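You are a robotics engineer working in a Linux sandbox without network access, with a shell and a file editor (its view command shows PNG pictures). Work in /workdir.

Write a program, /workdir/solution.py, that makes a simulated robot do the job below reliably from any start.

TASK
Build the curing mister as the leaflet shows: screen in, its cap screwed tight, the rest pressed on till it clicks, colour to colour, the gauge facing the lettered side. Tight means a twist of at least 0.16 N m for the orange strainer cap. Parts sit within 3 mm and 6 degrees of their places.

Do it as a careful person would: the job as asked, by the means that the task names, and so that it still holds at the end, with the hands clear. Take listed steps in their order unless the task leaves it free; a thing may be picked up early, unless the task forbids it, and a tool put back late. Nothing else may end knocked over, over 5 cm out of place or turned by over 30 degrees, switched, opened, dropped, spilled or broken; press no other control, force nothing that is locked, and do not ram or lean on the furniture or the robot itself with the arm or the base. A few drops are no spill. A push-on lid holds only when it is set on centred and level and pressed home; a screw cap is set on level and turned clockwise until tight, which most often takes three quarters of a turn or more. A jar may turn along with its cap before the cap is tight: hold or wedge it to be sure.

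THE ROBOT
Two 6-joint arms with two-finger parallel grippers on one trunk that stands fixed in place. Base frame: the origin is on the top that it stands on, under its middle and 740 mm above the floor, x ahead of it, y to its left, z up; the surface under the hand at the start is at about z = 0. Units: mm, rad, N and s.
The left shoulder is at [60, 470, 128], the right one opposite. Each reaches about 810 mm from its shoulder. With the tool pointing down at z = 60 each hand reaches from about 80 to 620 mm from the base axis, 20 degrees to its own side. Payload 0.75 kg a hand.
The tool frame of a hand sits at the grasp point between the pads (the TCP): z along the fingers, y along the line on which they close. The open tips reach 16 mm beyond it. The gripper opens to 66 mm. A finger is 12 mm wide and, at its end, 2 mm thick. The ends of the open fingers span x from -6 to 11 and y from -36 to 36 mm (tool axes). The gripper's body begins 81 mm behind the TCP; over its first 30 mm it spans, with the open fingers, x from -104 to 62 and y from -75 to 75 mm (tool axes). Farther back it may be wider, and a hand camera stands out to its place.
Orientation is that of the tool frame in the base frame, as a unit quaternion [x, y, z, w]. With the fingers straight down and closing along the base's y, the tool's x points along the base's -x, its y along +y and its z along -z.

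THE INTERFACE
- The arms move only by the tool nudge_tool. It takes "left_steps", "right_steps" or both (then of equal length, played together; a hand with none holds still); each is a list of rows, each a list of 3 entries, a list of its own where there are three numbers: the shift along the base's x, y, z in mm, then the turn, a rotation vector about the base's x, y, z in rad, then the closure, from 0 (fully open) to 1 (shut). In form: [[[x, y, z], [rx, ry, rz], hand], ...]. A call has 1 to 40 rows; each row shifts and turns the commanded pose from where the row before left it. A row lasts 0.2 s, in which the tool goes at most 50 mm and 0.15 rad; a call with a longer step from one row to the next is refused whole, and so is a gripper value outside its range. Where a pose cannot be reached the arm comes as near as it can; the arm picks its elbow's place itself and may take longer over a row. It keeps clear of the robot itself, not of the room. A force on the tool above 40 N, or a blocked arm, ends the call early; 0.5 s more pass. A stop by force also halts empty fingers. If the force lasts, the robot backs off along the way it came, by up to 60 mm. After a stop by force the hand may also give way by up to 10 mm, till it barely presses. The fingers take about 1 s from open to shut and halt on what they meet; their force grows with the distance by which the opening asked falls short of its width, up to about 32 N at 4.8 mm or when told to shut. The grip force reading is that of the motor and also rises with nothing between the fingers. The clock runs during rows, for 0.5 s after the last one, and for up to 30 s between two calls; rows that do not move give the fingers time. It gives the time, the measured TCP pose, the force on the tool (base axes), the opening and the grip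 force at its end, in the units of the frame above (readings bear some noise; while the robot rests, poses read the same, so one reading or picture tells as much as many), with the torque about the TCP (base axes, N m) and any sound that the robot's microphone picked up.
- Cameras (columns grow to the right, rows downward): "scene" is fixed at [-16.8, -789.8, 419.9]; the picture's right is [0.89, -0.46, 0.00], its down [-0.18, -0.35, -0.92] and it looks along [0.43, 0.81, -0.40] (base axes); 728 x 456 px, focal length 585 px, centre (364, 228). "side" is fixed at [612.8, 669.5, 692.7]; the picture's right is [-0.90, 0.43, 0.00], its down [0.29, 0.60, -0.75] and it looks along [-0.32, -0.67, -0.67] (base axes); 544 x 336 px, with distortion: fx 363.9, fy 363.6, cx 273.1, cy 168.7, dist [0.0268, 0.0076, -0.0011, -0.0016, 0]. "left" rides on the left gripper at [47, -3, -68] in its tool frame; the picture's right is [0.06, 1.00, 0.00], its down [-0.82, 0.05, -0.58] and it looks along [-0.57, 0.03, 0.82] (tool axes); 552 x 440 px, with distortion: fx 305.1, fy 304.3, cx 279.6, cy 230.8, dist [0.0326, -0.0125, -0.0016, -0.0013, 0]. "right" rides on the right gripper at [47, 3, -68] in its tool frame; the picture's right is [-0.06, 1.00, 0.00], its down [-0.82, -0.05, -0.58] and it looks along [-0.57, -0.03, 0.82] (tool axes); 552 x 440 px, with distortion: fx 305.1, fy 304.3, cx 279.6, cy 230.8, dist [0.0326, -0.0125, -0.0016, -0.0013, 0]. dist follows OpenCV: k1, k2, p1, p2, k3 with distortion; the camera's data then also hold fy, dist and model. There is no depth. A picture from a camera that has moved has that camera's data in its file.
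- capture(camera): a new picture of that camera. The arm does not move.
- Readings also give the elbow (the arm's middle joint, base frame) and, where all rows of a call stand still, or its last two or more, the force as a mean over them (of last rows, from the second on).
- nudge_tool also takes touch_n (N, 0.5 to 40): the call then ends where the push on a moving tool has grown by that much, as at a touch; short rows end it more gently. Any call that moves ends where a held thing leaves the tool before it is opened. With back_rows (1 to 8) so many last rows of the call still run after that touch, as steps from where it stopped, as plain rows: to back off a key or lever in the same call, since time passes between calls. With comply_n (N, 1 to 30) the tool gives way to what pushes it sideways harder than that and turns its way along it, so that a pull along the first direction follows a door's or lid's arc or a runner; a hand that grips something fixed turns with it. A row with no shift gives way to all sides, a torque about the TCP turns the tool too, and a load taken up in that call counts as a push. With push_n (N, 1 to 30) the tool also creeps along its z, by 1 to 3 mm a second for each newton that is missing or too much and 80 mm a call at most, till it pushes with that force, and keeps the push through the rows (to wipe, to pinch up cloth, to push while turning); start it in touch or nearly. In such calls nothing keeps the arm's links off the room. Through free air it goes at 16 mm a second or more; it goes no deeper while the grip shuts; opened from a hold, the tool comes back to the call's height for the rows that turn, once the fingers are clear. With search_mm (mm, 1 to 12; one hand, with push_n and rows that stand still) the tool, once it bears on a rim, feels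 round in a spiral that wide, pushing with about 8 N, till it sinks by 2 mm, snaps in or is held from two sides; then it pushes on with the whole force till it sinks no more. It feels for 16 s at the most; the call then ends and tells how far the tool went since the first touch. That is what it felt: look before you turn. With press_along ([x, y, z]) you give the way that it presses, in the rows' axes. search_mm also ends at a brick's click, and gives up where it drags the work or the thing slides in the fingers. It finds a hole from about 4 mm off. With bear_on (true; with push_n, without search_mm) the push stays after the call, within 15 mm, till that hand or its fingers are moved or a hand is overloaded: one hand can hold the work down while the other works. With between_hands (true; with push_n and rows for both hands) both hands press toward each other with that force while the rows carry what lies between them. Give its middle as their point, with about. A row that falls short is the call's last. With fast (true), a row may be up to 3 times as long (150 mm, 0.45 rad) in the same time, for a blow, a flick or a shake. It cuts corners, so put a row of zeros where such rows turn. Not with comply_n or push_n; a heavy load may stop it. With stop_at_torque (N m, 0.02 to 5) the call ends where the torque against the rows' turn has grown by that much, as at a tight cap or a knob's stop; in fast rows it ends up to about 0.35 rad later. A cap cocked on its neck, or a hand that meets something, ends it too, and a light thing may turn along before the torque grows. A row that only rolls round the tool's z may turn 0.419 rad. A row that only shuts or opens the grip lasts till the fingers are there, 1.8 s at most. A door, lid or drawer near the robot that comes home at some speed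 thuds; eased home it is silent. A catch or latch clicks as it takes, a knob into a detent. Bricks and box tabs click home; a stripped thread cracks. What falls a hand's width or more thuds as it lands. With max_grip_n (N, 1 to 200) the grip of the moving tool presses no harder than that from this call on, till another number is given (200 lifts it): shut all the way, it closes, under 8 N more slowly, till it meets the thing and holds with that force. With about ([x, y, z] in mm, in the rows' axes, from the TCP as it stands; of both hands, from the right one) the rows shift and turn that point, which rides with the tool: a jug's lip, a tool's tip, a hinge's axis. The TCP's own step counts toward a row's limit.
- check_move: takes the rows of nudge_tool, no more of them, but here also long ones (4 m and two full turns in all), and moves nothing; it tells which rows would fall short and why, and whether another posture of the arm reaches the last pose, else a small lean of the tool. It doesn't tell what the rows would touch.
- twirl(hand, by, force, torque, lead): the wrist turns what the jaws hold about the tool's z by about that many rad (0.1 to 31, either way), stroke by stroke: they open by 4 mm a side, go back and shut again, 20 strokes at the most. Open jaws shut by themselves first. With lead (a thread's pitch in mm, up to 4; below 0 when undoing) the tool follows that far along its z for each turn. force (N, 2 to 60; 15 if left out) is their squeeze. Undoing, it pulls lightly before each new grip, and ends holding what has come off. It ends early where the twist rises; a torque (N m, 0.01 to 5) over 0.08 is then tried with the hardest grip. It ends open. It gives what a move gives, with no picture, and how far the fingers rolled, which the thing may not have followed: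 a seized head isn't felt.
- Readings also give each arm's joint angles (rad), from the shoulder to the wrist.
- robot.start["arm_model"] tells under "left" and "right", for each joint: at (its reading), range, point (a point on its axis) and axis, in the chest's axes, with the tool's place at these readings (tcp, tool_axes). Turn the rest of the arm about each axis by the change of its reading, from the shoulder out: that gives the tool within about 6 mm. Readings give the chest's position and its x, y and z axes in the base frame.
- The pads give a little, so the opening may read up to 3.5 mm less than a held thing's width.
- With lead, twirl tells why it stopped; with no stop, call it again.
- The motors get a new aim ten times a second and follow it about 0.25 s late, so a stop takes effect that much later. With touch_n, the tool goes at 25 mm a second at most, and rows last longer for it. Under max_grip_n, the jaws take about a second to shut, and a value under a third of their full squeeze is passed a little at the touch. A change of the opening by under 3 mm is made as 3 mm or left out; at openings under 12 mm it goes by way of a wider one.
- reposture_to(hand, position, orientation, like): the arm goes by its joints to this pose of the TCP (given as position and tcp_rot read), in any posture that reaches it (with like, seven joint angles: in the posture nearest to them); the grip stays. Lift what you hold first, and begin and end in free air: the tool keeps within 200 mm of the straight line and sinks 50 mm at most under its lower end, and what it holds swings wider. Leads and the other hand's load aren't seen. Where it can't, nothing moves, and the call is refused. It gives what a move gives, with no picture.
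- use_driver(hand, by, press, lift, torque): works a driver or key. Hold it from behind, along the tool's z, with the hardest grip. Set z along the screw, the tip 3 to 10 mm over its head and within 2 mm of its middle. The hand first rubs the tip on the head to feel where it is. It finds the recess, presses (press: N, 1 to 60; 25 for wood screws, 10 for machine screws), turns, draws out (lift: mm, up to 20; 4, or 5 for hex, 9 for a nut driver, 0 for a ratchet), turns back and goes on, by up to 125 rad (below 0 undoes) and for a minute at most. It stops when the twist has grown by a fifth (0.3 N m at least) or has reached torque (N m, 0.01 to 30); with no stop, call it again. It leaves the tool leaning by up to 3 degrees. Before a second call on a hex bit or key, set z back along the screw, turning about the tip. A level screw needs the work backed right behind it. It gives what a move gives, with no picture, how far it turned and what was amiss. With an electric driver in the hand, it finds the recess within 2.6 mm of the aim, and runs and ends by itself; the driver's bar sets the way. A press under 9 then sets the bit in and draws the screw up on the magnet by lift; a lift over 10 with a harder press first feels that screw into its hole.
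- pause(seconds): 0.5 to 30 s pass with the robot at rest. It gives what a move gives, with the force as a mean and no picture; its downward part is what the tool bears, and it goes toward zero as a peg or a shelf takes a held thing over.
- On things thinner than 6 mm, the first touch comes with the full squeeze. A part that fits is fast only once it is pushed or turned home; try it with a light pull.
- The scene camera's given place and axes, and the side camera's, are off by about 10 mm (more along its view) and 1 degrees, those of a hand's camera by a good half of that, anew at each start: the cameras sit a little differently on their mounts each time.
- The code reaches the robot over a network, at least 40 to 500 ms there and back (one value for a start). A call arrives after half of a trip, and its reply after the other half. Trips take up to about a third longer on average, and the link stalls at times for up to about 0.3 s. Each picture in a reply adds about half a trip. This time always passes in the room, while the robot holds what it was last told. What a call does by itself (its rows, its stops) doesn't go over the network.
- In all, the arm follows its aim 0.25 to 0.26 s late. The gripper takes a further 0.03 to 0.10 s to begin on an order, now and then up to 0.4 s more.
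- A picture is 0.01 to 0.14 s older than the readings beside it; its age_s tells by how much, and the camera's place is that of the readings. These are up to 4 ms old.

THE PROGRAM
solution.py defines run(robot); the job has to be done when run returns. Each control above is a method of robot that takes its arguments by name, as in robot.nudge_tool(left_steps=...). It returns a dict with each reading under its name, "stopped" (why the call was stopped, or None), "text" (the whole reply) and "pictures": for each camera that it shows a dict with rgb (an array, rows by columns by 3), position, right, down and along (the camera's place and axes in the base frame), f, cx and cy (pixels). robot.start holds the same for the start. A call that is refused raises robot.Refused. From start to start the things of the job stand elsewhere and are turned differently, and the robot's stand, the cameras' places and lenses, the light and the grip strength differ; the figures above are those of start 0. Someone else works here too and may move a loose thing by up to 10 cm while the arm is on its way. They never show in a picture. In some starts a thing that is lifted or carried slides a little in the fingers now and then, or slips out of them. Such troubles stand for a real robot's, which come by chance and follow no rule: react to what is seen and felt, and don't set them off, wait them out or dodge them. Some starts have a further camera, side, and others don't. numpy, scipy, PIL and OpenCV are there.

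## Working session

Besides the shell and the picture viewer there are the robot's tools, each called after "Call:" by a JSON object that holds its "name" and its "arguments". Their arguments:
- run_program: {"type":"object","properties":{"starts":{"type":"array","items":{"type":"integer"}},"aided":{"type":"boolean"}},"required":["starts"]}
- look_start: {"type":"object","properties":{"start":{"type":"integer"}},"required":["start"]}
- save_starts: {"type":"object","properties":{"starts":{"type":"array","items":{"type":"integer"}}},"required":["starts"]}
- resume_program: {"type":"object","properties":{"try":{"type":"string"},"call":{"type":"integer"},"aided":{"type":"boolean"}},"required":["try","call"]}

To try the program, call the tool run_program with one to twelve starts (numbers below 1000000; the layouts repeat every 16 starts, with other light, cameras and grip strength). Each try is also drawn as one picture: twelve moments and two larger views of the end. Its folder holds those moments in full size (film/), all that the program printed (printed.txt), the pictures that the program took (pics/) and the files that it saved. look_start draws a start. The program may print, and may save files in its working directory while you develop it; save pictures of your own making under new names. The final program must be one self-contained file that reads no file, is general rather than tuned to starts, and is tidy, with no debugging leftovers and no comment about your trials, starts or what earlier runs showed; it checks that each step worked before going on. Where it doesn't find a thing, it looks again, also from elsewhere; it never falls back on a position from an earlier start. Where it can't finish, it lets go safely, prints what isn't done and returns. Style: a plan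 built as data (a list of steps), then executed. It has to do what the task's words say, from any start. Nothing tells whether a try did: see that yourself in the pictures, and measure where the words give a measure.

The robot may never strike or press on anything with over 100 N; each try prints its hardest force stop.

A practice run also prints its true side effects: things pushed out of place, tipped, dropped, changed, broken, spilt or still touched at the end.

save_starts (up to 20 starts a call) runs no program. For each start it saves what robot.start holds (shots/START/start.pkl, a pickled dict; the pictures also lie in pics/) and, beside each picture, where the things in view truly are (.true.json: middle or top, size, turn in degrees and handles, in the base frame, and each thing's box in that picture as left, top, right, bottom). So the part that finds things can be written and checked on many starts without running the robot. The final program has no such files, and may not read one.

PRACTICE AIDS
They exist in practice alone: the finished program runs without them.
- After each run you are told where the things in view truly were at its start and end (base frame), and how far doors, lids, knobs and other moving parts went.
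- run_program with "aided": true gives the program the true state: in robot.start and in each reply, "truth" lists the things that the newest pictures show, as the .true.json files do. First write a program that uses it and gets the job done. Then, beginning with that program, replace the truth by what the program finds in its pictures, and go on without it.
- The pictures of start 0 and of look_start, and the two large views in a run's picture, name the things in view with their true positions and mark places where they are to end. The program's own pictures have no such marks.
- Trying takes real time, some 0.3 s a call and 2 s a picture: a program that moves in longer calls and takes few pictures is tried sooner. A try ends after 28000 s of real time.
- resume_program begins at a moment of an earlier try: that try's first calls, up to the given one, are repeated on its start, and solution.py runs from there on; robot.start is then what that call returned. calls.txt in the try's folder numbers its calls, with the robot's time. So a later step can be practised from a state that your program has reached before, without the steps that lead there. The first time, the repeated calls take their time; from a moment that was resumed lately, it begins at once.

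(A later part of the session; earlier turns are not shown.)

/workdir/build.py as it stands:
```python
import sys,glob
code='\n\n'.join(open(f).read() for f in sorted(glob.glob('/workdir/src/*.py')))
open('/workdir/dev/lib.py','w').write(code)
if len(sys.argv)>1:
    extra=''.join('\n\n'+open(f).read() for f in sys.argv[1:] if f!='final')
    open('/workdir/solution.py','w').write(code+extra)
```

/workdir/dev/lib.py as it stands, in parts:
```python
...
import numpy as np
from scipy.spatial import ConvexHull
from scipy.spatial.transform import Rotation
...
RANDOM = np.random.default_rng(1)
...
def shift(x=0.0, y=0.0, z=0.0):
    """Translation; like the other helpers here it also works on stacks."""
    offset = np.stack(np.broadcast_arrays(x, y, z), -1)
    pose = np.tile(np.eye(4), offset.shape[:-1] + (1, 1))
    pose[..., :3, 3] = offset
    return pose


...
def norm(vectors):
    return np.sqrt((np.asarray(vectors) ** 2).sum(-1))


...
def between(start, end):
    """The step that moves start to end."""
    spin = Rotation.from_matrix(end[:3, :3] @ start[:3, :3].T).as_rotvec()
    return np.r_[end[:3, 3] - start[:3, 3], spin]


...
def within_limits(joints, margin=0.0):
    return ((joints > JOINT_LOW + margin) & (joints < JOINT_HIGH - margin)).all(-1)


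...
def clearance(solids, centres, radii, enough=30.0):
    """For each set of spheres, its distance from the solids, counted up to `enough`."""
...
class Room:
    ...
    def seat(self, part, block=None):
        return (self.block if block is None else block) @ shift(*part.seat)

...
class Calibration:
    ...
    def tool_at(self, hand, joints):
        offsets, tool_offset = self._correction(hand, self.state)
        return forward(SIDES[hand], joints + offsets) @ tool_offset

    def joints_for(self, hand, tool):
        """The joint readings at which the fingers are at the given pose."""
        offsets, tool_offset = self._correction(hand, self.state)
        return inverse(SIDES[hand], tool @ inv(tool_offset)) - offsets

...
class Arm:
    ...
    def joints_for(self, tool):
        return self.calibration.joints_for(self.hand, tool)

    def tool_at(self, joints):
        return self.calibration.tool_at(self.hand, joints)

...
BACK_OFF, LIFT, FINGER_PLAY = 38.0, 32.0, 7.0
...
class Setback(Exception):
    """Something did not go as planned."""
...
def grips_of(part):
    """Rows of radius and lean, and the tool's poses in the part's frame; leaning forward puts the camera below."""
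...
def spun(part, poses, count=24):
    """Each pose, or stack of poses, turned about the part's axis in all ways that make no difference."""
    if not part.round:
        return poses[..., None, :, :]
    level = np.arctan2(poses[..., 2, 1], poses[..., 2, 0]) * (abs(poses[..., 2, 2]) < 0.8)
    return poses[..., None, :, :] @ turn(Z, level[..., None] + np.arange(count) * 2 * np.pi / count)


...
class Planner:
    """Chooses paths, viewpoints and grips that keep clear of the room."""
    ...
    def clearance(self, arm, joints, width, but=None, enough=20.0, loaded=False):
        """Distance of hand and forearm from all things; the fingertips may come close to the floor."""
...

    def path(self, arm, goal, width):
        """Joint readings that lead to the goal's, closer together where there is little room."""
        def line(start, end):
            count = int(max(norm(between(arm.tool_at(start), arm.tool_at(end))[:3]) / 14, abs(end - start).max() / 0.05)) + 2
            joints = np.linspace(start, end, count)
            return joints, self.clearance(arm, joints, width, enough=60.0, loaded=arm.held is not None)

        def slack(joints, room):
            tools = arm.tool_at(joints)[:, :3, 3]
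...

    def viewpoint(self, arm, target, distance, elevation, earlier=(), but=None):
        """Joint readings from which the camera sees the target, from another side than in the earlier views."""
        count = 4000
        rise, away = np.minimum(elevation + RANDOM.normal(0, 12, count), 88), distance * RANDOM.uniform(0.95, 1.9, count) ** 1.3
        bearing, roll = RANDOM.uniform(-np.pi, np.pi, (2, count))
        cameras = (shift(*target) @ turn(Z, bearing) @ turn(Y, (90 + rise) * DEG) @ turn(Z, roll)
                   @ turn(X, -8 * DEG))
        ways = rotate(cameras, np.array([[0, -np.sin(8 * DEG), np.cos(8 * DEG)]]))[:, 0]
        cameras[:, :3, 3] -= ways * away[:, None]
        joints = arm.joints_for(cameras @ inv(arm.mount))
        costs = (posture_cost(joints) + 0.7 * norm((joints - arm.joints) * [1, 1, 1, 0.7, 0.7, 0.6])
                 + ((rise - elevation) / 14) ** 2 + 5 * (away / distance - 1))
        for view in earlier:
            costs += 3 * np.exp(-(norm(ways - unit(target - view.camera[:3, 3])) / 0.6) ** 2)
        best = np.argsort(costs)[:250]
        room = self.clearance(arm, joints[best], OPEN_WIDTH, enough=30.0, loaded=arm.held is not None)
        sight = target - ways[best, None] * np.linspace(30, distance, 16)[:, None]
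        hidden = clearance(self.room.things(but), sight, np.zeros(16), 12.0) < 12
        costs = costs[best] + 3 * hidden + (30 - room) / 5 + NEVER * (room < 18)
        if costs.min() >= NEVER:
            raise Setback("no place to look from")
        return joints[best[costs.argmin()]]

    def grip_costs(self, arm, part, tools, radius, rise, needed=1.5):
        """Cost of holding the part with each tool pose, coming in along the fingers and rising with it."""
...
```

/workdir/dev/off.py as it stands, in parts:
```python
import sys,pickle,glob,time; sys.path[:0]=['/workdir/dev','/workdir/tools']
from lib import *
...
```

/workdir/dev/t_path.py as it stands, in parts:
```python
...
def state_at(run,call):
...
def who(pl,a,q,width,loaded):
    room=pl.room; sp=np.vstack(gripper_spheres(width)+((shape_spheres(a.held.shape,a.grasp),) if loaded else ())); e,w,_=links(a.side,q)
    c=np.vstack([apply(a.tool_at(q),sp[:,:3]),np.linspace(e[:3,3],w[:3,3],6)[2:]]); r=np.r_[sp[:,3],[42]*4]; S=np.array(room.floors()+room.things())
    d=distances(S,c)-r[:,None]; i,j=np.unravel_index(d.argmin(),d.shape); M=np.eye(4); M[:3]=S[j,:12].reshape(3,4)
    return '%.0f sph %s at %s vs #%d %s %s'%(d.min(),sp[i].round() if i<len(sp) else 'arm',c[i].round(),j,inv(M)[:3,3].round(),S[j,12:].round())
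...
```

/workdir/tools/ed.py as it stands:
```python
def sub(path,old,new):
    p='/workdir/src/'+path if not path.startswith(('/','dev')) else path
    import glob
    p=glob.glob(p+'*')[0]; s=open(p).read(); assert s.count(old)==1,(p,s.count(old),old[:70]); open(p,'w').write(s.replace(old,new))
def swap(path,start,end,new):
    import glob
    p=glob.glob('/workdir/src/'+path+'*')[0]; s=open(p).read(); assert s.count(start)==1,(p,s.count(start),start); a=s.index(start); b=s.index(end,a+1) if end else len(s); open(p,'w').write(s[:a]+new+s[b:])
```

```bash
cd /workdir && cat src/80_building.py src/90_plan.py; cat dev/spy.py
```

```text
# ---------------------------------------------------------------- handling the parts

GRIP_FORCE, GENTLE_GRIP_FORCE = 200, 12
# With this grip the pads slip on the cap at about twice the twist asked for, so the thread cannot strip.
TURNING_GRIP_FORCE = 10
THREAD_LENGTH, THREAD_PITCH = 6.0, 2.0


class Builder(Watcher):
    """The steps of the job; each checks its result and raises a Setback where it is not right."""

    def pick(self, part, leg):
        arm, room = leg.arm, self.room
        self.travel(arm, arm.joints_for(part.pose @ leg.grip @ shift(z=-BACK_OFF)), opening(leg.radius))
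        view = arm.look()
        merit, pose = judge(room, part, part.pose, [view], [view.cells], (18, 12, 8, 5, 3, 2))
        part.confirmed = False
        if merit < 0.45:
            raise Setback("it is not where it was")
        part.pose, target = pose, pose @ leg.grip
        if self.planner.grip_costs(arm, part, target[None], leg.radius, LIFT)[0] >= NEVER:
            raise Setback("the grip is blocked")
        pads = apply(target, PAD)
        arm.straight(target @ shift(z=-18))
        arm.settle(target @ shift(z=-18), apply(target, PAD - [0, 0, 18]), 2.0, 3.0, tries=2)
        arm.straight(shift(z=1.0) @ target, 5.0)
        arm.settle(target, pads, 1.2, 1.3, tries=4, free=False)
        arm.set_width(0, max_grip_n=GENTLE_GRIP_FORCE if part.reversible else GRIP_FORCE)
        if not -4.5 < arm.width - 2 * leg.radius < 2:
            self.let_go(arm, leg.radius)
            raise Setback("the fingers did not close on it")
        arm.held, arm.radius, arm.grasp = part, leg.radius, inv(arm.tool) @ pose
        arm.grasp[1, 3] = inv(leg.grip)[1, 3]
        part.held, part.pose = True, None
        arm.straight(shift(z=LIFT) @ arm.tool, 6.0)
        self.look_in_hand(arm)

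    def look_in_hand(self, arm):
        """Measures how the part sits in the fingers, and returns the picture."""
        part, view = arm.held, arm.look()
        if arm.width < 2 * arm.radius - 6:
            self.forget_held(arm)
            raise Setback("it slipped out of the fingers")
        fit = find_in_hand(part, arm.grasp, view, [(self.room.assembly, self.room.block)])
        if fit.support > 0.4 and fit.count > 20:
            arm.grasp = inv(view.tool) @ fit.pose
        else:
            raise Setback("it does not sit in the fingers as it should")
        return view

    def forget_held(self, arm):
        """Notes that the part has left the hand, somewhere near it."""
        part, arm.held = arm.held, None
        part.held = part.confirmed = False
        self.last_seen[part] = part.middle(arm.tool @ arm.grasp)

    def let_go(self, arm, radius):
        arm.relax()
        arm.set_width(opening(radius), max_grip_n=GRIP_FORCE)
        if arm.held:
            self.forget_held(arm)
        arm.straight(shift(z=3) @ arm.tool @ shift(z=-BACK_OFF), 6.0)

    def set_down(self, arm, spot, measure=True):
        """Puts the held part on the table, to take it again in another way."""
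        part = arm.held
        spot = self.planner.best_spin(arm, arm.radius, spot, LIFT)
        self.travel(arm, arm.joints_for(shift(z=LIFT) @ spot @ inv(arm.grasp)))
        if measure:
            self.look_in_hand(arm)
        target = spot @ inv(arm.grasp)
        arm.straight(shift(z=6) @ target)
        arm.settle(shift(z=4) @ target, spot[:3, 3] + [0, 0, 4], 4.0, 2.5, tries=2)
        for depth in (3, 6, 9):
            arm.straight(shift(z=-depth) @ target, 2.0, free=False)
            if arm.tool[2, 3] - target[2, 3] > 2.5 - depth and arm.tool[2, 3] - target[2, 3] < 1.5:
                break
        rest = arm.tool @ arm.grasp
        self.let_go(arm, arm.radius)
        view = arm.look()
        merit, part.pose = judge(self.room, part, frame(spot[:3, :3], [*rest[:2, 3], spot[2, 3]]), [view], [view.cells], (14, 9, 5, 3, 2))
        part.confirmed = merit > 0.55

    def sight(self, arm):
        """Measures the held part and the block in one picture."""
        self.calibration.loosen_block()
        if not self.block_in_place(arm, self.look_in_hand(arm)):
            self.block_in_doubt = True
            raise Setback("the block is not where it was")

    def over_seat(self, arm):
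        """The held part's origin in the frame of its seat."""
        return (inv(self.room.seat(arm.held)) @ arm.tool @ arm.grasp)[:3, 3]

    def lower_onto(self, arm):
        """Brings the held part over its spigot or well and feels it a few millimetres in."""
        part, room = arm.held, self.room
        spin = inv(room.seat(part)) @ self.planner.best_spin(arm, arm.radius, room.seat(part), part.entry + LIFT)

        def aim(height):
            place = room.seat(part) @ shift(z=part.entry + height) @ spin
            return place @ inv(arm.grasp), place[:3, 3]

        def sight():
            self.sight(arm)
            if self.planner.grip_costs(arm, part, aim(-part.entry)[0][None], arm.radius, part.entry, -1.0)[0] >= NEVER:
                raise Setback("it has shifted in the fingers")

        self.travel(arm, arm.joints_for(aim(LIFT)[0]))
        sight()
        if part.bore > 10:
            arm.settle(*aim(LIFT - 5), 2.0, 3.0)
        for attempt in range(6):
            arm.straight(aim(6)[0], 6.0)
            sight()
            arm.settle(*aim(2.5), 0.6, 1.8)
            arm.wiggle_to(*aim(-6.5), 1.0 + 0.3 * attempt)
            if self.over_seat(arm)[2] > part.entry - 4:
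                arm.wiggle_to(*aim(-8), 1.6 + 0.3 * attempt)
            if self.over_seat(arm)[2] < part.entry - 4:
                return
        raise Setback("it does not go in")

    def press_home(self, arm):
        """Presses straight down, harder and harder; True once it has clicked."""
        mouth = (arm.tool @ arm.grasp)[:3, 3]
        seated = arm.joints_for(shift(z=-self.over_seat(arm)[2]) @ arm.tool)
        for force in (4, 10, 16, 22, 28, 34):
            if arm.clicked or not arm.follow([seated + arm.wind_up(mouth, force)], free=False):
                break
        return arm.clicked

    def fit_on_seat(self, arm, part, view, heights=(0,)):
        """The part's step from its seat as the picture shows it, or None if it does not show there."""
        room = self.room
        self.calibration.loosen_block()
        if not self.block_in_place(arm, view, [(part.shape, room.seat(part))]):
            return None
        seat, prior = room.seat(part), stiffness((1, 1, 4, 2, 2, 0.5 if part.round else 10))
        fit = max((fit_edges(part.shape, seat @ shift(z=height), [view], prior, [(room.assembly, room.block)], (9, 6, 4, 3, 2))
                   for height in heights), key=lambda fit: fit.support)
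        return between(seat, fit.pose) if fit.support > 0.45 and fit.count > 15 else None

    def sits_right(self, arm, part):
        """Whether the part is seen on its seat, from where the hand is or from one of two other sides."""
        views = [arm.look()]
        while True:
            miss = self.fit_on_seat(arm, part, views[-1])
            if miss is not None and norm(miss[:3]) < 3 and norm(miss[3:]) < 6 * DEG:
                return True
            if len(views) == 3:
                return False
            views.append(self.look_at(arm, part.middle(self.room.seat(part)), 140 + 0.6 * part.length, 40, views, part))

    def bring_to_block(self, part):
        """Fetches the part, by way of the table where one grip does not do, and returns the arm that holds it."""
        for _ in range(4):
            self.find(part)
            leg = self.planner.route(part)
            self.pick(part, leg)
            if leg.spot is None:
                return leg.arm
            self.set_down(leg.arm, leg.spot)
        raise Setback("no grip leads to the seat")

    def release_on_seat(self, arm):
        """Lets go of the held part and says whether it then sits right."""
        part = arm.held
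        self.let_go(arm, arm.radius)
        part.pose = self.room.seat(part)
        try:
            return self.sits_right(arm, part)
        finally:
            self.room.set_fitted(part, True)

    def press_on(self, part):
        if part.fitted:
            raise Setback("it clicked, but is not seen on its seat")
        arm = self.bring_to_block(part)
        arm.heard = ""
        for _ in range(3):
            self.lower_onto(arm)
            if self.press_home(arm):
                if not self.release_on_seat(arm):
                    raise Setback("it clicked, but is not seen on its seat")
                return
            arm.relax()
            arm.straight(shift(z=part.entry + 10) @ arm.tool, 3.0, free=False)
        raise Setback("it does not click")

    def drop_in(self, part):
        arm = self.bring_to_block(part)
        self.lower_onto(arm)
        arm.straight(shift(z=-self.over_seat(arm)[2]) @ arm.tool, 2.0, free=False)
        if not self.release_on_seat(arm):
            self.room.set_fitted(part, False)
            raise Setback("it is not seen in the well")

    def screw_on(self, part):
        if not part.fitted:
            arm = self.bring_to_block(part)
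            self.lower_onto(arm)
            self.let_go(arm, arm.radius)
        self.room.set_fitted(part, False)
        part.pose = self.room.seat(part) @ shift(z=THREAD_LENGTH)
        try:
            self.tighten(part)
        finally:
            self.room.set_fitted(part, True)

    def tighten(self, part):
        """Turns the cap stroke by stroke, till it is down and has twice in a row resisted."""
        arm, tools = self.planner.stroke(part)
        twists, height, resisted = [], THREAD_LENGTH, 0
        for _ in range(int(8 * 72 / len(tools))):
            height = self.grip_cap(arm, part, tools[0], height)
            twists.append(self.turn_cap(arm, part, tools, height, twists))
            resisted = resisted + 1 if np.isnan(twists[-1][-1]) else 0
            self.let_go(arm, 23)
            if resisted >= 2 and height < THREAD_LENGTH / 2:
                return
            if resisted >= 4:
                break
        raise Setback("it does not screw down")

    def grip_cap(self, arm, part, tool, height):
        """Takes the cap with a grip that can slip, and returns how high it is over its seat."""
        self.travel(arm, arm.joints_for(self.room.seat(part) @ shift(z=height) @ tool @ shift(z=-BACK_OFF)), 60)
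        miss = self.fit_on_seat(arm, part, arm.look(), (0, THREAD_LENGTH, 2 * THREAD_LENGTH))
        if miss is None:
            self.block_in_doubt = True
            raise Setback("it is not seen on the well")
        part.pose = self.room.seat(part) @ shift(z=miss[2])
        target = part.pose @ tool
        arm.straight(target)
        arm.settle(target, apply(target, PAD), 1.0, 1.5, tries=4)
        arm.set_width(0, max_grip_n=TURNING_GRIP_FORCE)
        return miss[2]

    def turn_cap(self, arm, part, tools, height, earlier):
        """One stroke. Returns the twist after each step, and NaN from where it has risen above that of earlier strokes."""
        tools = part.pose @ tools
        pads, width = apply(tools[0], PAD), arm.width
        tools = shift(*(apply(arm.tool, PAD) - pads)) @ tools
        steps = tools[1:len(tools) - (len(tools) - 1) % 3].reshape(-1, 3, 4, 4)
        twists, rises = np.full(len(steps) + 1, np.nan), [0]
        for index, step in enumerate(steps):
            went = arm.follow(list(arm.joints_for(step) + arm.wind_up(pads, 3 * (height > THREAD_LENGTH - THREAD_PITCH))), free=False)
            usual = [stroke[index] for stroke in earlier if not np.isnan(stroke[index])]
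            twists[index] = arm.twist(pads)
            rises.append(twists[index] - np.median(usual or twists[:index + 1]))
            if not went or rises[-1] > 0.22 or min(rises[-2:]) > 0.12 or arm.width < width - 2:
                twists[max(index - 1, 0):] = np.nan
                return twists
        twists[-1] = 0
        return twists

    def put_aside(self, arm):
        """Puts the held part down wherever its grip allows."""
        part = arm.held
        poses = np.vstack([stack.reshape(-1, 4, 4) for stack, _ in self.planner.placements(part)])
        costs = self.planner.grip_costs(arm, part, poses @ inv(arm.grasp), arm.radius, LIFT)
        if costs.min() < NEVER:
            self.set_down(arm, poses[costs.argmin()], measure=False)
        else:
            pose = arm.tool @ arm.grasp
            spot = min(self.planner.free_spots(part), key=lambda spot: norm(spot - shoulder(arm.side)))
            pose = shift(*(spot - part.middle(pose))) @ pose
            pose = shift(z=-self.room.gap(part, pose)) @ pose
            self.travel(arm, arm.joints_for(shift(z=LIFT) @ pose @ inv(arm.grasp)))
            arm.straight(shift(z=2) @ pose @ inv(arm.grasp), free=False)
            self.let_go(arm, arm.radius)

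    def finish(self):
        """Empties the hand, if need be where it is, and takes it out of the way."""
        arm = self.active
        if arm and arm.held:
            self.let_go(arm, arm.radius)
        self.park()

    def recover(self):
        """After a setback: gets clear, finds the block again if need be, and empties the hand."""
        arm = self.active
        if arm is None:
            return
        arm.relax()
        if arm.held:
            if self.planner.clearance(arm, arm.joints[None], arm.width, loaded=True)[0] < 12:
                arm.straight(shift(z=LIFT) @ arm.tool, 4.0, free=False)
            if arm.width < 2 * arm.radius - 6:
                self.forget_held(arm)
        if self.block_in_doubt:
            self.find_block(arm, 2)
            self.block_in_doubt = False
        if arm.held:
            self.put_aside(arm)
# ---------------------------------------------------------------- the plan

@dataclass
class Step:
    action: str
    part: str = None
    after: str = None


RISERS = ("green", "yellow", "red")
PLAN = [[Step("get_ready")],
        [Step("survey")],
        [Step("drop_in", "screen")],
        [Step("screw_on", "strainer cap", after="screen")],
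        [Step("press_on", colour + " riser") for colour in RISERS],
        [Step("press_on", colour + " nozzle", after=colour + " riser") for colour in RISERS],
        [Step("press_on", "gauge")],
        [Step("press_on", colour + " knob") for colour in RISERS],
        [Step("press_on", "hose tail"), Step("press_on", "drain cap")]]


def attempt(builder, step, troubles):
    """Tries a step once; returns what went wrong, or None."""
    parts = builder.room.parts
    if step.after and not parts[step.after].fitted:
        return f"the {step.after} has to come first"
    try:
        getattr(builder, step.action)(*[parts[step.part]] if step.part else [])
    except troubles as trouble:
        for _ in range(3):
            try:
                builder.recover()
                break
            except troubles:
                continue
        return str(trouble)


def run(robot):
    builder, troubles, undone = Builder(robot), (Setback, robot.Refused, ValueError), []
    for stage in PLAN:
        for _ in range(4):
            results = [(step, attempt(builder, step, troubles)) for step in stage]
            stage = [step for step, trouble in results if trouble]
        undone += [f"{step.part or step.action}: {trouble}" for step, trouble in results if trouble]
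        if builder.room.board is None and undone:
            undone.append("all later steps")
            break
    attempt(builder, Step("finish"), troubles)
    for line in undone:
        print("not done:", line)
import sys,pickle,time,os,traceback,functools
np.set_printoptions(linewidth=220,suppress=True,precision=2)
NAMES={'strainer screen':'screen','orange strainer cap':'strainer cap','pressure gauge':'gauge','blue hose tail':'hose tail','black drain cap':'drain cap'}
def tname(n): return NAMES.get(n,n.replace(' tap',''))
class G: depth=0; spy=None; b=None; f=open('log.txt','w',buffering=1); rec=open('rec.pkl','wb'); npic=0
def log(*a): print('%4d %5.0f %4.0f'%(G.spy.n,G.spy.last['time'],time.process_time()),' '*G.depth,*a,file=G.f)
def D6(d): return np.r_[d[:3],d[3:]/DEG]
class Spy:
    def __init__(s,robot): s.r=robot; s.start=robot.start; s.Refused=robot.Refused; s.last=robot.start; s.truth={}; s.n=0; s.note(robot.start); G.spy=s
    def note(s,r):
        for t in r.get('truth') or []: s.truth[tname(t['name'])]=t
    def __getattr__(s,n):
        def f(**k):
            try: r=getattr(s.r,n)(**k)
            except s.Refused as e: log('REFUSED',n,e); raise
            s.n+=1; s.note(r)
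            if n=='capture': s.pic=r['pictures'][k['camera']]; s.fresh=[tname(t['name']) for t in r.get('truth') or []]
            else:
                s.last=r
                if r['stopped'] or r.get('heard'): log('!! stopped',r['stopped'],'heard',r.get('heard'))
            return r
        return f
def wrap_(owner,name,after=None,before=None,indent=True):
    old=owner[name] if isinstance(owner,dict) else getattr(owner,name)
    @functools.wraps(old)
    def new(*a,**k):
        if before: log(name,before(*a,**k))
        G.depth+=indent
        try: r=old(*a,**k)
        except ValueError as e:
            if not getattr(e,'told',0): e.told=1; log('VALUEERROR',traceback.format_exc())
            raise
        except Setback as e:
            if not getattr(e,'told',0): e.told=1; log('SETBACK in',name,e)
            raise
        finally: G.depth-=indent
        if after:
            m=after(r,*a,**k)
            if m is not None: log(name+'>',m)
        return r
    if isinstance(owner,dict): owner[name]=new
    else: setattr(owner,name,new)
def terr(p,pose):
    t=G.spy.truth.get(p.name)
    if t is None or pose is None: return ''
    return 'err %s tilt %.0f/%.0f'%((p.middle(pose)-t['centre']).round(1),tilt_of(pose)/DEG,t['tilt'])
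def lean_of(g): return round(np.arctan2(-g[2,0],-g[2,2])/DEG) if abs(g[1,1])>.5 else round(np.arctan2(norm(g[:2,2]),-g[2,2])/DEG*np.sign(-g[2,0]))
def true_seat(p):
    t=G.spy.truth.get(p.name); b=G.spy.truth.get('mister block')
    if t is None or b is None: return ''
    B=shift(*b['centre'][:2],BLOCK_TOP)@turn(Z,b['yaw']*DEG)
    return 'TRUE off %s tilt %s yaw %.0f blk %s %s'%((t['centre']-p.middle(B@shift(*p.seat))).round(),t['tilt'],wrap((t['yaw']-b['yaw'])*DEG)/DEG,b['centre'][:2],b['yaw'])
def status(a):
    r=a.reply; return 'F %s T %s w %.1f'%(r[a.hand+'_contact_force'],r[a.hand+'_torque'],a.width)
def on_look(v,a):
    G.npic+=1; v.n=G.npic; b=G.b; R=b.room
    pickle.dump(dict(n=G.npic,call=G.spy.n,hand=a.hand,pic={k:x for k,x in G.spy.pic.items() if k!='rgb'},camera=v.camera,tool=v.tool,reading=v.reading,mount=a.mount,width=a.width,held=a.held and a.held.name,grasp=a.grasp,block=R.block,board=R.board,
      fitted=[p.name for p in R.parts.values() if p.fitted],poses={p.name:p.pose for p in R.loose()},truth={n:G.spy.truth[n] for n in G.spy.fresh},state=R.calibration.state.copy(),guess=R.calibration.block_guess),G.rec); G.rec.flush()
def instrument():
    B=Builder; g=globals()
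    wrap_(Arm,'look',on_look,indent=False)
    for n in ('press_on','drop_in','screw_on','inspect','search_near'): wrap_(B,n,before=lambda s,p,*a:p.name,after=(lambda r,s,p,*a:'DONE '+p.name) if n in('press_on','drop_in','screw_on') else None)
    for n in ('get_ready','recover','put_aside','lower_onto','find_block'): wrap_(B,n,before=lambda *a,**k:'')
    wrap_(B,'survey',before=lambda s:'',after=lambda r,s:'board %s missing %s'%(s.room.board[:2,3],[p.name for p in s.room.parts.values() if p.pose is None and not p.fitted]))
    wrap_(g,'fit_mount',after=lambda r,v,w,m:None if r is not None else 'FAILED')
    wrap_(g,'locate',after=lambda r,room,parts,views,*a:'#%d '%views[-1].n+'; '.join('%s %.2f %s'%(p.name,m,terr(p,P)) for p,(m,P) in r.items()))
    wrap_(B,'take_in',after=lambda r,s,a,v,f:'#%d %s sup %.2f n %d chi %.0f moved %s'%(v.n,r,f.support,f.count,getattr(s.calibration,'surprise',0),D6(between(s.room.block,f.pose))[[0,1,2,5]].round(1)))
    wrap_(Planner,'route',after=lambda l,s,p:'%s lean %d r %.0f cost %.1f spot %s'%(l.arm.hand,lean_of(l.grip),l.radius,l.cost,None if l.spot is None else (l.spot[:3,3].round(),l.spot[:3,2].round(1))))
    wrap_(B,'pick',before=lambda s,p,l:p.name)
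    wrap_(B,'set_down',before=lambda s,a,sp,**k:sp[:3,3])
    wrap_(B,'let_go',before=lambda s,a,r:status(a))
    old=g['judge']
    def judge(room,part,guess,views,masked,reaches=(8,5,3,2)):
        m,P=old(room,part,guess,views,masked,reaches)
        if len(reaches)>4: log('judge #%d %.2f moved %s %s'%(views[0].n,m,D6(between(guess,P)).round(1),terr(part,P)))
        return m,P
    g['judge']=judge
    wrap_(g,'find_in_hand',after=lambda f,p,gr,v,o:'#%d sup %.2f n %d change %s y %.1f w %.1f %s'%(v.n,f.support,f.count,D6(between(gr,inv(v.tool)@f.pose)).round(1),(inv(v.tool)@f.pose)[1,3],G.b.active.width,terr(p,f.pose)))
    wrap_(Arm,'settle',after=lambda r,a,t,p,*x,**k:'%s %s'%(r,(apply(a.tool,apply(inv(t),p))-p).round(1)))
    wrap_(Arm,'wiggle_to',after=lambda r,a,*x:'over %s entry %.1f %s'%(G.b.over_seat(a).round(1),a.held.entry,status(a)))
    old_f=Arm.follow
    def follow(a,path,free=True,**k):
        q0,a0,w0,ls=a.joints,a.aim.copy(),a.lag.ways.copy(),a.lag.state.copy()
        r=old_f(a,path,free,**k)
        pickle.dump(dict(move=a.hand,call=G.spy.n,q0=q0,a0=a0,w0=w0,lag=ls,goal=np.array(path[-1]),steps=len(path),aim=a.aim,q=a.joints,ways=a.lag.ways,free=free,ok=r,by=sys._getframe(1).f_code.co_name,F=a.reply[a.hand+'_contact_force']),G.rec)
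        if getattr(G,'pressing',0): log('push over',G.b.over_seat(a).round(1),'tilt',D6(between(G.t0,a.tool))[3:].round(1),status(a))
        return r
    Arm.follow=follow
    def bp(s,a): G.pressing=1; G.t0=a.tool; return 'lean %.0f q2 %.2f'%(180-tilt_of(a.tool)/DEG,a.joints[2])
    def ap(r,s,a): G.pressing=0; return r
    wrap_(B,'press_home',before=bp,after=ap)
    wrap_(B,'sits_right',after=lambda r,s,a,p:'%s %s %s'%(r,terr(p,s.room.seat(p)),true_seat(p)))
    wrap_(B,'fit_on_seat',after=lambda r,s,a,p,v,*x:'#%d %s'%(v.n,None if r is None else D6(r).round(1)))
    wrap_(B,'turn_cap',after=lambda r,s,a,p,*x:'%s w %.1f'%((r*100).round(),a.width))
    wrap_(B,'grip_cap',after=lambda r,s,a,p,*x:'h %.1f w %.1f %s'%(r,a.width,true_seat(p)))
    wrap_(Planner,'stroke',after=lambda r,s,p:'%s %d deg lean %d'%(r[0].hand,5*len(r[1]),lean_of(r[1][0])))
    init=B.__init__
    def ini(s,r): G.b=s; init(s,r)
    B.__init__=ini
real_run=run
def run(robot):
    spy=Spy(robot); instrument(); log(os.getcwd())
    if 'choose' in globals(): choose(spy)
    try: real_run(spy)
    except Exception: log(traceback.format_exc()); raise
    log('END')
def layout(spy):
    t=spy.truth['mister block']['centre']
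    L=[(371,174),(356,97),(371,68),(323,78),(376,28),(375,56),(323,22),(342,100),(335,80),(401,55),(432,14),(324,3),(437,69),(360,7),(350,85),(324,-35)]
    return int(norm(np.array(L)-t[:2]).argmin())
def only(*words):
    PLAN[2:]=[st for st in ([s for s in stage if any(w in s.part for w in words)] for stage in PLAN[2:]) if st]
```

```bash
cd /workdir && cat dev/t_path.py dev/rec.py; ls runs | tail -12; grep -n "SETBACK\|VALUEERROR\|REFUSED\|!! stopped s" runs/018*/log.txt | cut -c1-170
```

```text
import sys,re; sys.path.insert(0,'/workdir/dev')
from rec import *
def allrec(run):
    with open(f'/workdir/runs/{run}/rec.pkl','rb') as f:
        while 1:
            try: yield pickle.load(f)
            except EOFError: break
class FakeArm(Arm):
    def __init__(s,hand,cal): s.hand,s.side,s.calibration,s.held,s.grasp,s.radius,s.w=hand,SIDES[hand],cal,None,None,None,66.; s.q=Watcher.rest_joints(s)
    joints=property(lambda s:s.q); width=property(lambda s:s.w); reading=property(lambda s:forward(s.side,s.q))
def state_at(run,call):
    last=None; q={}; mount={}; after=None
    for r in allrec(run):
        if r['call']>call:
            if 'n' in r: after=r; break
            continue
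        if 'n' in r: last=r; mount[r['hand']]=r['mount']
        else: q[r['move']]=r['q']
    room=room_of(last); arms=[FakeArm(h,room.calibration) for h in SIDES]
    if abs(room.board[1,3]-50)>20: room.board=shift(room.board[0,3],50,12)
    for a in arms:
        a.q=q[a.hand]; a.mount=mount[a.hand]
        if last['hand']==a.hand:
            a.w=last['width']
            if last['held']: a.held,a.grasp,a.radius=room.parts[last['held']],last['grasp'],min((g[1] for g in room.parts[last['held']].grips),key=lambda r:abs(2*r-a.w))
    return room,arms,Planner(room,arms),last
def who(pl,a,q,width,loaded):
    room=pl.room; sp=np.vstack(gripper_spheres(width)+((shape_spheres(a.held.shape,a.grasp),) if loaded else ())); e,w,_=links(a.side,q)
    c=np.vstack([apply(a.tool_at(q),sp[:,:3]),np.linspace(e[:3,3],w[:3,3],6)[2:]]); r=np.r_[sp[:,3],[42]*4]; S=np.array(room.floors()+room.things())
    d=distances(S,c)-r[:,None]; i,j=np.unravel_index(d.argmin(),d.shape); M=np.eye(4); M[:3]=S[j,:12].reshape(3,4)
    return '%.0f sph %s at %s vs #%d %s %s'%(d.min(),sp[i].round() if i<len(sp) else 'arm',c[i].round(),j,inv(M)[:3,3].round(),S[j,12:].round())
if __name__=='__main__':
  for run in sorted(r.split('/')[-1] for a in sys.argv[1:] for r in glob.glob('/workdir/runs/'+a+'*')):
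    L=open(f'/workdir/runs/{run}/log.txt').read().split('\n'); part=None
    for l in L:
        m=re.search(r'(?:press_on|drop_in|screw_on) (.*)',l)
        if m and 'SETBACK' not in l: part=m.group(1)
        m=re.search(r'set_down \[(.*)\]',l)
        if m: spot=np.array(m.group(1).split(),float)
        m=re.search(r'SETBACK in (\w+) no clear way',l)
        if not m: continue
        room,arms,pl,last=state_at(run,int(l.split()[0])); p=room.parts[part]; a=arms[last['hand']=='right']; how=m.group(1)
        try:
            if how=='lower_onto':
                spin=inv(room.seat(p))@pl.best_spin(a,a.radius,room.seat(p),p.entry+LIFT); goal=a.joints_for(room.seat(p)@shift(z=p.entry+LIFT)@spin@inv(a.grasp))
            elif how=='pick':
                leg=pl.route(p); a=leg.arm; a.w=opening(leg.radius); goal=a.joints_for(p.pose@leg.grip@shift(z=-BACK_OFF))
            elif how=='set_down': goal=a.joints_for(shift(z=LIFT)@pl.best_spin(a,a.radius,shift(*spot),LIFT)@inv(a.grasp))
            else: goal=pl.viewpoint(a,p.middle(),140,55)
        except Setback as e: print(run,how,part,e); continue
        t=time.time()
        try: n=len(pl.path(a,goal,a.w))
        except Setback: n='FAIL'
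        print(run,how,part,a.hand,n,'%.1fs'%(time.time()-t),a.q,goal); ld=a.held is not None
        print('   from',who(pl,a,a.q,a.w,ld)); print('   to  ',who(pl,a,goal,a.w,ld))
from off import *
def records(run):
    out={}
    with open(f'/workdir/runs/{run}/rec.pkl','rb') as f:
        while 1:
            try: r=pickle.load(f)
            except EOFError: break
            if 'n' in r: r['run']=run; out[r['n']]=r
    return out
def view_of(r):
    fs=sorted((f for f in glob.glob(f"/workdir/runs/{r['run']}/pics/*.*g") if '/000_' not in f),key=lambda f:int(f.split('/')[-1].split('_')[0]))[r['n']-1:]; assert r['hand'] in fs[0]
    v=View(dict(r['pic'],rgb=cv2.imread(fs[0])[...,::-1].copy())); v.camera,v.tool,v.reading,v.hand,v.n=r['camera'],r['tool'],r['reading'],r['hand'],r['n']
    v.blockers=finger_scene(inv(r['mount']),r['width']); v.mount=r['mount']; return v
def room_of(r):
    cal=Calibration(); cal.state=r['state'].copy(); cal.block_guess=r['guess']; room=Room(cal); room.board=r['board']
    for n in r['fitted']: room.set_fitted(room.parts[n],True)
    for n,p in r['poses'].items(): room.parts[n].pose=p
    if r['held']: room.parts[r['held']].held=True
    return room
def replace(views,room):
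    for v in views: v.tool=room.calibration.true_tool(v.hand,v.reading); v.camera=v.tool@v.mount
def crop(v,point,half=60,scale=2,scene=()):
    im=overlay(v,list(scene),scale) if scene else cv2.resize(v.rgb[...,::-1].clip(0,255).astype(np.uint8),None,fx=scale,fy=scale,interpolation=cv2.INTER_CUBIC)
    u=(v.pixels(apply(inv(v.camera),np.array(point,float)))*scale).astype(int); h=int(half*scale)
    im=cv2.copyMakeBorder(im,3*h,3*h,3*h,3*h,cv2.BORDER_CONSTANT); u=np.clip(u,-h,np.array(im.shape[1::-1])-5*h)+3*h
    return label(im[u[1]-h:u[1]+h,u[0]-h:u[0]+h],'#%d'%v.n)
def evid(v,mats):
    return (np.dstack([EVIDENCE[v.cells,MATERIALS.index(m)] for m in mats][::-1])*127+128).astype(np.uint8)
016_start3
017_start2
017_start4
017_start7
018_start32
018_start33
018_start34
018_start35
018_start36
018_start37
018_start38
018_start39
runs/018_start32/log.txt:29:  75   181   19    SETBACK in lower_onto the block is not where it was
runs/018_start32/log.txt:317: 557  1247   51    SETBACK in set_down no clear way
runs/018_start33/log.txt:42:  87   195   17    SETBACK in route no grip leads to the seat
runs/018_start33/log.txt:45:  89   199   18    SETBACK in route no grip leads to the seat
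runs/018_start33/log.txt:48:  91   203   18    SETBACK in route no grip leads to the seat
runs/018_start33/log.txt:51:  93   206   19    SETBACK in route no grip leads to the seat
runs/018_start33/log.txt:58: 101   224   20    SETBACK in pick no clear way
runs/018_start33/log.txt:294: 402   867   40    SETBACK in lower_onto it does not go in
runs/018_start33/log.txt:409: 544  1169   48    !! stopped stopped in row 2 (right hand): the force on the tool passed its limit at 40 N (the readings are from after the 
runs/018_start34/log.txt:186: 413   914   55    SETBACK in lower_onto it does not go in
runs/018_start34/log.txt:348: 620  1367   67    SETBACK in lower_onto it does not go in
runs/018_start34/log.txt:427: 724  1601   73    SETBACK in lower_onto it does not go in
runs/018_start34/log.txt:464: 769  1711   78    SETBACK in pick the grip is blocked
runs/018_start34/log.txt:472: 779  1730   80    SETBACK in pick the grip is blocked
runs/018_start34/log.txt:480: 789  1750   82    SETBACK in pick the grip is blocked
runs/018_start34/log.txt:488: 799  1768   84    SETBACK in pick the grip is blocked
runs/018_start34/log.txt:500: 817  1811   85    SETBACK in lower_onto no clear way
runs/018_start34/log.txt:630:1008  2256  109    SETBACK in lower_onto it has shifted in the fingers
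runs/018_start35/log.txt:238: 443   861   33    SETBACK in pick the grip is blocked
runs/018_start35/log.txt:273: 484   953   36    SETBACK in pick the grip is blocked
runs/018_start35/log.txt:281: 494   972   38    SETBACK in pick the grip is blocked
runs/018_start35/log.txt:289: 505   998   39    SETBACK in pick the grip is blocked
runs/018_start35/log.txt:294: 515  1022   41    SETBACK in route no grip leads to the seat
runs/018_start35/log.txt:297: 517  1026   42    SETBACK in route no grip leads to the seat
runs/018_start35/log.txt:300: 519  1029   43    SETBACK in route no grip leads to the seat
runs/018_start35/log.txt:303: 521  1033   44    SETBACK in route no grip leads to the seat
runs/018_start36/log.txt:23:  63   126   15    SETBACK in pick the grip is blocked
runs/018_start36/log.txt:35:  80   159   17    SETBACK in lower_onto no clear way
runs/018_start36/log.txt:205: 404   752   28    SETBACK in lower_onto it has shifted in the fingers
runs/018_start36/log.txt:281: 500   936   33    SETBACK in lower_onto the block is not where it was
runs/018_start37/log.txt:58: 132   266   39    SETBACK in lower_onto no clear way
runs/018_start37/log.txt:136: 333   624   44    SETBACK in pick no clear way
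runs/018_start38/log.txt:207: 427   756   39    SETBACK in lower_onto no clear way
runs/018_start38/log.txt:230: 453   805   41    SETBACK in lower_onto it does not sit in the fingers as it should
runs/018_start38/log.txt:258: 498   890   45    SETBACK in lower_onto no clear way
runs/018_start38/log.txt:282: 525   938   47    SETBACK in lower_onto it has shifted in the fingers
runs/018_start38/log.txt:357: 657  1195   62   SETBACK in press_on it is not to be found
runs/018_start38/log.txt:391: 744  1370   79    !! stopped stopped in row 4 (left hand): the arm was blocked; the commanded pose is now the measured one heard None
runs/018_start38/log.txt:392: 745  1372   79    SETBACK in search_near the arm was stopped on its way
runs/018_start38/log.txt:423: 828  1523   95    !! stopped stopped in row 3 (left hand): the arm was blocked; the commanded pose is now the measured one heard None
runs/018_start38/log.txt:424: 829  1525   95    SETBACK in search_near the arm was stopped on its way
runs/018_start38/log.txt:429: 832  1528   95     !! stopped stopped in row 4 (left hand): the arm was blocked; the commanded pose is now the measured one heard None
runs/018_start38/log.txt:430: 833  1530   95     SETBACK in find_block the arm was stopped on its way
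runs/018_start38/log.txt:439: 846  1557   98     !! stopped stopped in row 2 (left hand): the force on the tool passed its limit at 43 N (the readings are from after the 
runs/018_start38/log.txt:526: 944  1741  107    SETBACK in inspect no clear way
runs/018_start38/log.txt:530: 946  1744  107    SETBACK in inspect no clear way
runs/018_start38/log.txt:534: 948  1746  108    SETBACK in inspect no clear way
runs/018_start38/log.txt:538: 950  1748  108    SETBACK in inspect no clear way
runs/018_start39/log.txt:117: 275   520   22    SETBACK in pick no clear way
runs/018_start39/log.txt:233: 421   836   32    SETBACK in lower_onto the block is not where it was
runs/018_start39/log.txt:236: 437   871   36    SETBACK in find_block the block is not to be seen
runs/018_start39/log.txt:325: 550  1123   46    SETBACK in lower_onto the block is not where it was
runs/018_start39/log.txt:487: 740  1497   62    !! stopped stopped in row 2 (left hand): the force on the tool passed its limit at 44 N (the readings are from after the s
runs/018_start39/log.txt:502: 759  1523   63    !! stopped stopped in row 2 (left hand): the force on the tool passed its limit at 50 N (the readings are from after the s
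runs/018_start39/log.txt:516: 774  1546   64    !! stopped stopped in row 3 (left hand): the force on the tool passed its limit at 44 N (the readings are from after the s
runs/018_start39/log.txt:519: 777  1550   64   SETBACK in press_on it does not click
runs/018_start39/log.txt:570: 842  1676   68    !! stopped stopped in row 2 (left hand): the force on the tool passed its limit at 50 N (the readings are from after the s
runs/018_start39/log.txt:584: 858  1700   69    !! stopped stopped in row 2 (left hand): the force on the tool passed its limit at 44 N (the readings are from after the s
runs/018_start39/log.txt:598: 871  1719   69    !! stopped stopped in row 2 (left hand): the force on the tool passed its limit at 45 N (the readings are from after the s
runs/018_start39/log.txt:601: 874  1724   69   SETBACK in press_on it does not click
```

```bash
cd /workdir && cat > /tmp/e1.py <<'EOF'
import sys; sys.path.insert(0,'/workdir/tools')
from ed import *
sub('10','from scipy.spatial import ConvexHull','from scipy.sparse.csgraph import dijkstra\nfrom scipy.spatial import ConvexHull')
swap('60','    def path(self, arm, goal, width):','    def viewpoint(','''    def waypoints(self, arm, ends, width):
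        """Joint readings that a way between the ends may pass through: the ends, retreats from them, and detours."""
        found = []
        for end in ends:
            found += [arm.joints_for(shift(z=up) @ arm.tool_at(end) @ shift(z=-back))
                      for up, back in ((25, 0), (50, 0), (0, 60), (50, 50), (110, 0), (30, 130), (110, 70), (180, 40))]
            found += [end + [0, -up, fold, 0, 0, 0] for up, fold in ((0.15, 0.1), (0.35, 0.25), (0.6, 0.5))]
        detours = ends[0] + (ends[1] - ends[0]) * RANDOM.uniform(-0.2, 1.2, (400, 6)).clip(0, 1)
        detours += RANDOM.normal([0, -0.2, 0, 0, 0, 0], 0.4, detours.shape) * RANDOM.random((400, 1))
        detours = detours[within_limits(detours)]
        detours = detours[self.clearance(arm, detours, width, enough=30.0, loaded=arm.held is not None) > 28]
        return np.vstack([ends, np.array(found)[within_limits(np.array(found), -0.03)], detours[:120]])

    def path(self, arm, goal, width):
        """Joint readings that lead to the goal's, closer together where there is little room."""
        def line(start, end):
            count = int(max(norm(between(arm.tool_at(start), arm.tool_at(end))[:3]) / 14, abs(end - start).max() / 0.05)) + 2
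            joints = np.linspace(start, end, count)
            return joints, self.clearance(arm, joints, width, enough=60.0, loaded=arm.held is not None)

        def toll(joints, room):
            away = norm(arm.tool_at(joints)[:, None, :3, 3] - arm.tool_at(ends)[:, :3, 3])
            wanted, needed = (np.minimum((spares - play + slope * away).min(1), most)
                              for play, slope, most in ((2, 0.2, 28), (4, 0.08, 12)))
            return np.inf if (room < needed).any() else 0.4 * max((wanted - room).max(), 0)

        ends = np.array([arm.joints, goal])
        spares, nodes, lines = np.minimum(line(*ends)[1][[0, -1]], 15), self.waypoints(arm, ends, width), {}
        lengths = norm((nodes[:, None] - nodes) * [2, 2, 1.5, 0.5, 0.7, 0.3]) + 0.1
        unchecked, route = np.ones(lengths.shape), []
        while not route or not all(edge in lines for edge in route):
            before, node, route = dijkstra(lengths + 0.01 * len(lines) * unchecked, indices=0, return_predecessors=True)[1], 1, []
            if before[1] < 0 or len(lines) > 600:
                raise Setback("no clear way")
            while node:
                route, node = [(before[node], node)] + route, before[node]
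            for edge in route:
                if edge not in lines:
                    lines[edge], unchecked[edge] = line(*nodes[list(edge)]), 0
                    lengths[edge] += (extra := toll(*lines[edge]))
                    if extra:
                        route = []
                        break
        path = []
        for joints, room in (lines[edge] for edge in route):
            steps = norm(np.diff(arm.tool_at(joints)[:, :3, 3], axis=0)) / np.clip(0.7 * room[1:], 8, 40)
            rows = np.r_[0, np.cumsum(np.maximum(steps, abs(np.diff(joints, axis=0)).max(1) / 0.12))]
            shares = np.interp(np.linspace(0, rows[-1], int(rows[-1] + 1.99))[1:], rows, np.linspace(0, 1, len(rows)))
            path += [joints[0] + (joints[-1] - joints[0]) * share for share in shares]
        return path or [goal]

''')
EOF
python3 /tmp/e1.py && python3 build.py && python3 dev/t_path.py 018 2>&1 | cut -c1-200
```

```text
018_start32 set_down gauge the grip does not suit the place
018_start33 pick green riser right 6 0.1s [ 0.27  0.34  1.38  0.36  1.51 -2.64] [ 0.39  0.76  1.06  0.3   1.9  -2.63]
   from 47 sph [-3. 20. 12.  2.] at [ 465. -294.  143.] vs #46 [ 424. -313.  111.] [0. 0. 5. 4.]
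   to   16 sph [-2. 19. 16.  1.] at [ 437. -263.   55.] vs #49 [ 423. -243.   79.] [ 0.  0. 48.  7.]
018_start34 lower_onto green knob right 43 2.4s [ 0.52  0.22  1.95  0.3   1.47 -2.62] [ 1.45  0.76  0.92 -0.62  1.29  1.37]
   from 31 sph [11. -0. 22.  9.] at [ 274. -279.   52.] vs #1 [351.  48.   0.] [165. 420.  12.   0.]
   to   8 sph [ -8. -64. -85.  19.] at [214.  23. 188.] vs #56 [249.  33. 179.] [ 0.  0.  2. 10.]
018_start36 lower_onto screen left 45 0.2s [ 1.89  0.15  2.44 -1.    1.24  2.57] [ 1.15  0.61  1.12 -0.26  0.89 -2.69]
   from 25 sph [-10.   0.  29.  11.] at [173. 220.  42.] vs #1 [355.  60.   0.] [165. 420.  12.   0.]
   to   32 sph [-10.   0.  29.  11.] at [352. -90. 101.] vs #16 [352. -90.  48.] [ 0.  0. 11. 16.]
018_start37 lower_onto strainer cap left 44 0.1s [ 1.94 -0.    2.58 -0.81  1.3   2.64] [ 1.21  0.28  1.66 -0.29  0.69 -2.5 ]
   from 6 sph arm at [ 16. 355. 327.] vs #5 [ 60. 470.   0.] [  0.   0. 330.  75.]
   to   4 sph [-7.  0. 25. 21.] at [283. -16. 103.] vs #36 [283. -16.  77.] [ 0.  0.  2. 11.]
018_start37 pick green riser right 29 1.8s [ 0.14  0.56  1.11  0.47  1.98 -0.97] [ 0.97  0.58  1.61 -0.76  1.52  2.37]
   from 45 sph [ 7. 19. 16.  1.] at [ 430. -329.  158.] vs #48 [ 414. -326.  109.] [0. 0. 5. 4.]
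   to   16 sph [  8. -24.   0.   5.] at [ 372. -231.   48.] vs #70 [ 372. -219.   21.] [ 0.  0.  2. 10.]
018_start38 lower_onto red riser right 23 2.5s [ 1.85  0.32  2.15 -0.94  1.31  2.48] [0.85 0.71 1.04 0.57 1.5  1.32]
   from 31 sph [ 3. -0. 10. 10.] at [ 139. -163.   42.] vs #0 [  0.   0. -50.] [3000. 3000.   50.    0.]
   to   28 sph [ 1. -0. 14. 10.] at [311.  -4.  89.] vs #22 [311.  -4.  45.] [0. 0. 5. 5.]
018_start38 lower_onto red riser right 23 1.0s [ 1.94  0.2   2.35 -0.95  1.27  2.55] [0.85 0.7  1.04 0.58 1.49 1.32]
   from 33 sph [ 2.  0. 11. 10.] at [ 131. -205.   44.] vs #0 [  0.   0. -50.] [3000. 3000.   50.    0.]
   to   28 sph [-0.  0. 15. 10.] at [311.  -3.  89.] vs #22 [311.  -3.  45.] [0. 0. 5. 5.]
018_start38 inspect red knob right 20 1.0s [ 1.24  0.76  0.81 -0.05  1.62  2.44] [ 1.22  0.04  2.18 -0.07  1.25  1.36]
   from 24 sph [  2. -23.  16.   1.] at [218.  31.  91.] vs #72 [240.  36.  66.] [ 0.  0.  0. 14.]
   to   24 sph [ -2. -23.  16.   1.] at [ 151. -272.   50.] vs #67 [ 156. -266.   10.] [ 0.  0.  5. 14.]
018_start38 inspect red knob right 23 1.3s [ 1.24  0.76  0.81 -0.05  1.62  2.44] [ 1.32  0.01  2.22 -0.16  1.2   1.75]
   from 24 sph [  2. -23.  16.   1.] at [218.  31.  91.] vs #72 [240.  36.  66.] [ 0.  0.  0. 14.]
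   to   23 sph [ -2. -23.  16.   1.] at [ 142. -269.   47.] vs #68 [ 150. -266.   10.] [ 0.  0.  0. 14.]
018_start38 inspect red knob right 22 1.9s [ 1.24  0.76  0.81 -0.05  1.62  2.44] [1.14 0.13 2.08 0.02 1.37 1.35]
   from 24 sph [  2. -23.  16.   1.] at [218.  31.  91.] vs #72 [240.  36.  66.] [ 0.  0.  0. 14.]
   to   31 sph [ -2. -23.  16.   1.] at [ 153. -265.   57.] vs #67 [ 156. -266.   10.] [ 0.  0.  5. 14.]
018_start38 inspect red knob right 21 1.6s [ 1.24  0.76  0.81 -0.05  1.62  2.44] [ 1.22  0.08  2.1  -0.04  1.34  1.58]
   from 24 sph [  2. -23.  16.   1.] at [218.  31.  91.] vs #72 [240.  36.  66.] [ 0.  0.  0. 14.]
   to   36 sph [ -2. -23.  16.   1.] at [ 144. -260.   61.] vs #68 [ 150. -266.   10.] [ 0.  0.  0. 14.]
018_start39 pick green riser right 18 0.6s [-0.06  0.49  1.57  1.08  1.66  1.63] [ 0.86  0.72  1.22 -0.54  1.78  2.34]
   from 39 sph [ -4. -22.   7.   3.] at [ 451. -312.  149.] vs #48 [ 424. -312.  109.] [0. 0. 5. 4.]
   to   19 sph [ -2. -19.  16.   1.] at [ 402. -225.   51.] vs #51 [ 423. -242.   78.] [ 0.  0. 48.  7.]
```

```bash
cd /workdir && cat > dev/t_path2.py <<'EOF'
from t_path import *
import lib
cnt=[0]; oc=Planner.clearance
def cl(s,*a,**k): cnt[0]+=1; return oc(s,*a,**k)
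Planner.clearance=cl
for run,call in (('018_start34',817),('018_start38',944),('018_start37',333),('018_start32',557),('018_start36',500)):
    room,arms,pl,last=state_at(run,call)
    res=[]
    for a in arms:
        a.held=None; a.w=40
        qs=[]
        for p in room.parts.values():
            poses=[]
            if p.pose is not None: poses.append((p.pose,0))
            if not p.fitted: poses.append((room.seat(p),p.entry+LIFT))
            for pose,up in poses:
                rows,grips=grips_of(p); tools=spun(p,pose)[:,None]@grips
                c=pl.grip_costs(a,p,tools,rows[0,0],LIFT).ravel(); ok=np.nonzero(c<6)[0]
                for i in RANDOM.permutation(ok)[:2]:
                    t=tools.reshape(-1,4,4)[i]; qs.append(a.joints_for(shift(z=up)@t if up else t@shift(z=-BACK_OFF)))
        for k in range(25 if len(qs)>2 else 0):
            i,j=RANDOM.choice(len(qs),2,replace=False); a.q=qs[i]; cnt[0]=0; t=time.time()
            try: n=len(pl.path(a,qs[j],40))
            except Setback: n=-1; print('  FAIL',a.hand,cnt[0],qs[i],qs[j]); print('    from',who(pl,a,qs[i],40,0)); print('    to  ',who(pl,a,qs[j],40,0))
            res.append((n,cnt[0],time.time()-t))
    res=np.array(res); print(run,len(res),'fail',(res[:,0]<0).sum(),'rows',np.percentile(res[:,0],[50,90,100]),'checks',np.percentile(res[:,1],[50,90,100]),'t',np.percentile(res[:,2],[50,90,100]))
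EOF
cd dev && python3 t_path2.py
```

```text
018_start34 50 fail 0 rows [26.  34.1 42. ] checks [  7.5  99.  157. ] t [0.11 1.21 2.16]
018_start38 50 fail 0 rows [24.5 37.  40. ] checks [ 20.5 167.8 249. ] t [0.26 2.03 2.91]
018_start37 50 fail 0 rows [19.  32.4 48. ] checks [  6.   42.3 187. ] t [0.09 0.54 2.56]
018_start32 50 fail 0 rows [22.  32.1 42. ] checks [ 7.  36.1 82. ] t [0.1  0.43 1.09]
018_start36 50 fail 0 rows [17.5 28.2 35. ] checks [10.  39.3 67. ] t [0.13 0.46 0.79]
```

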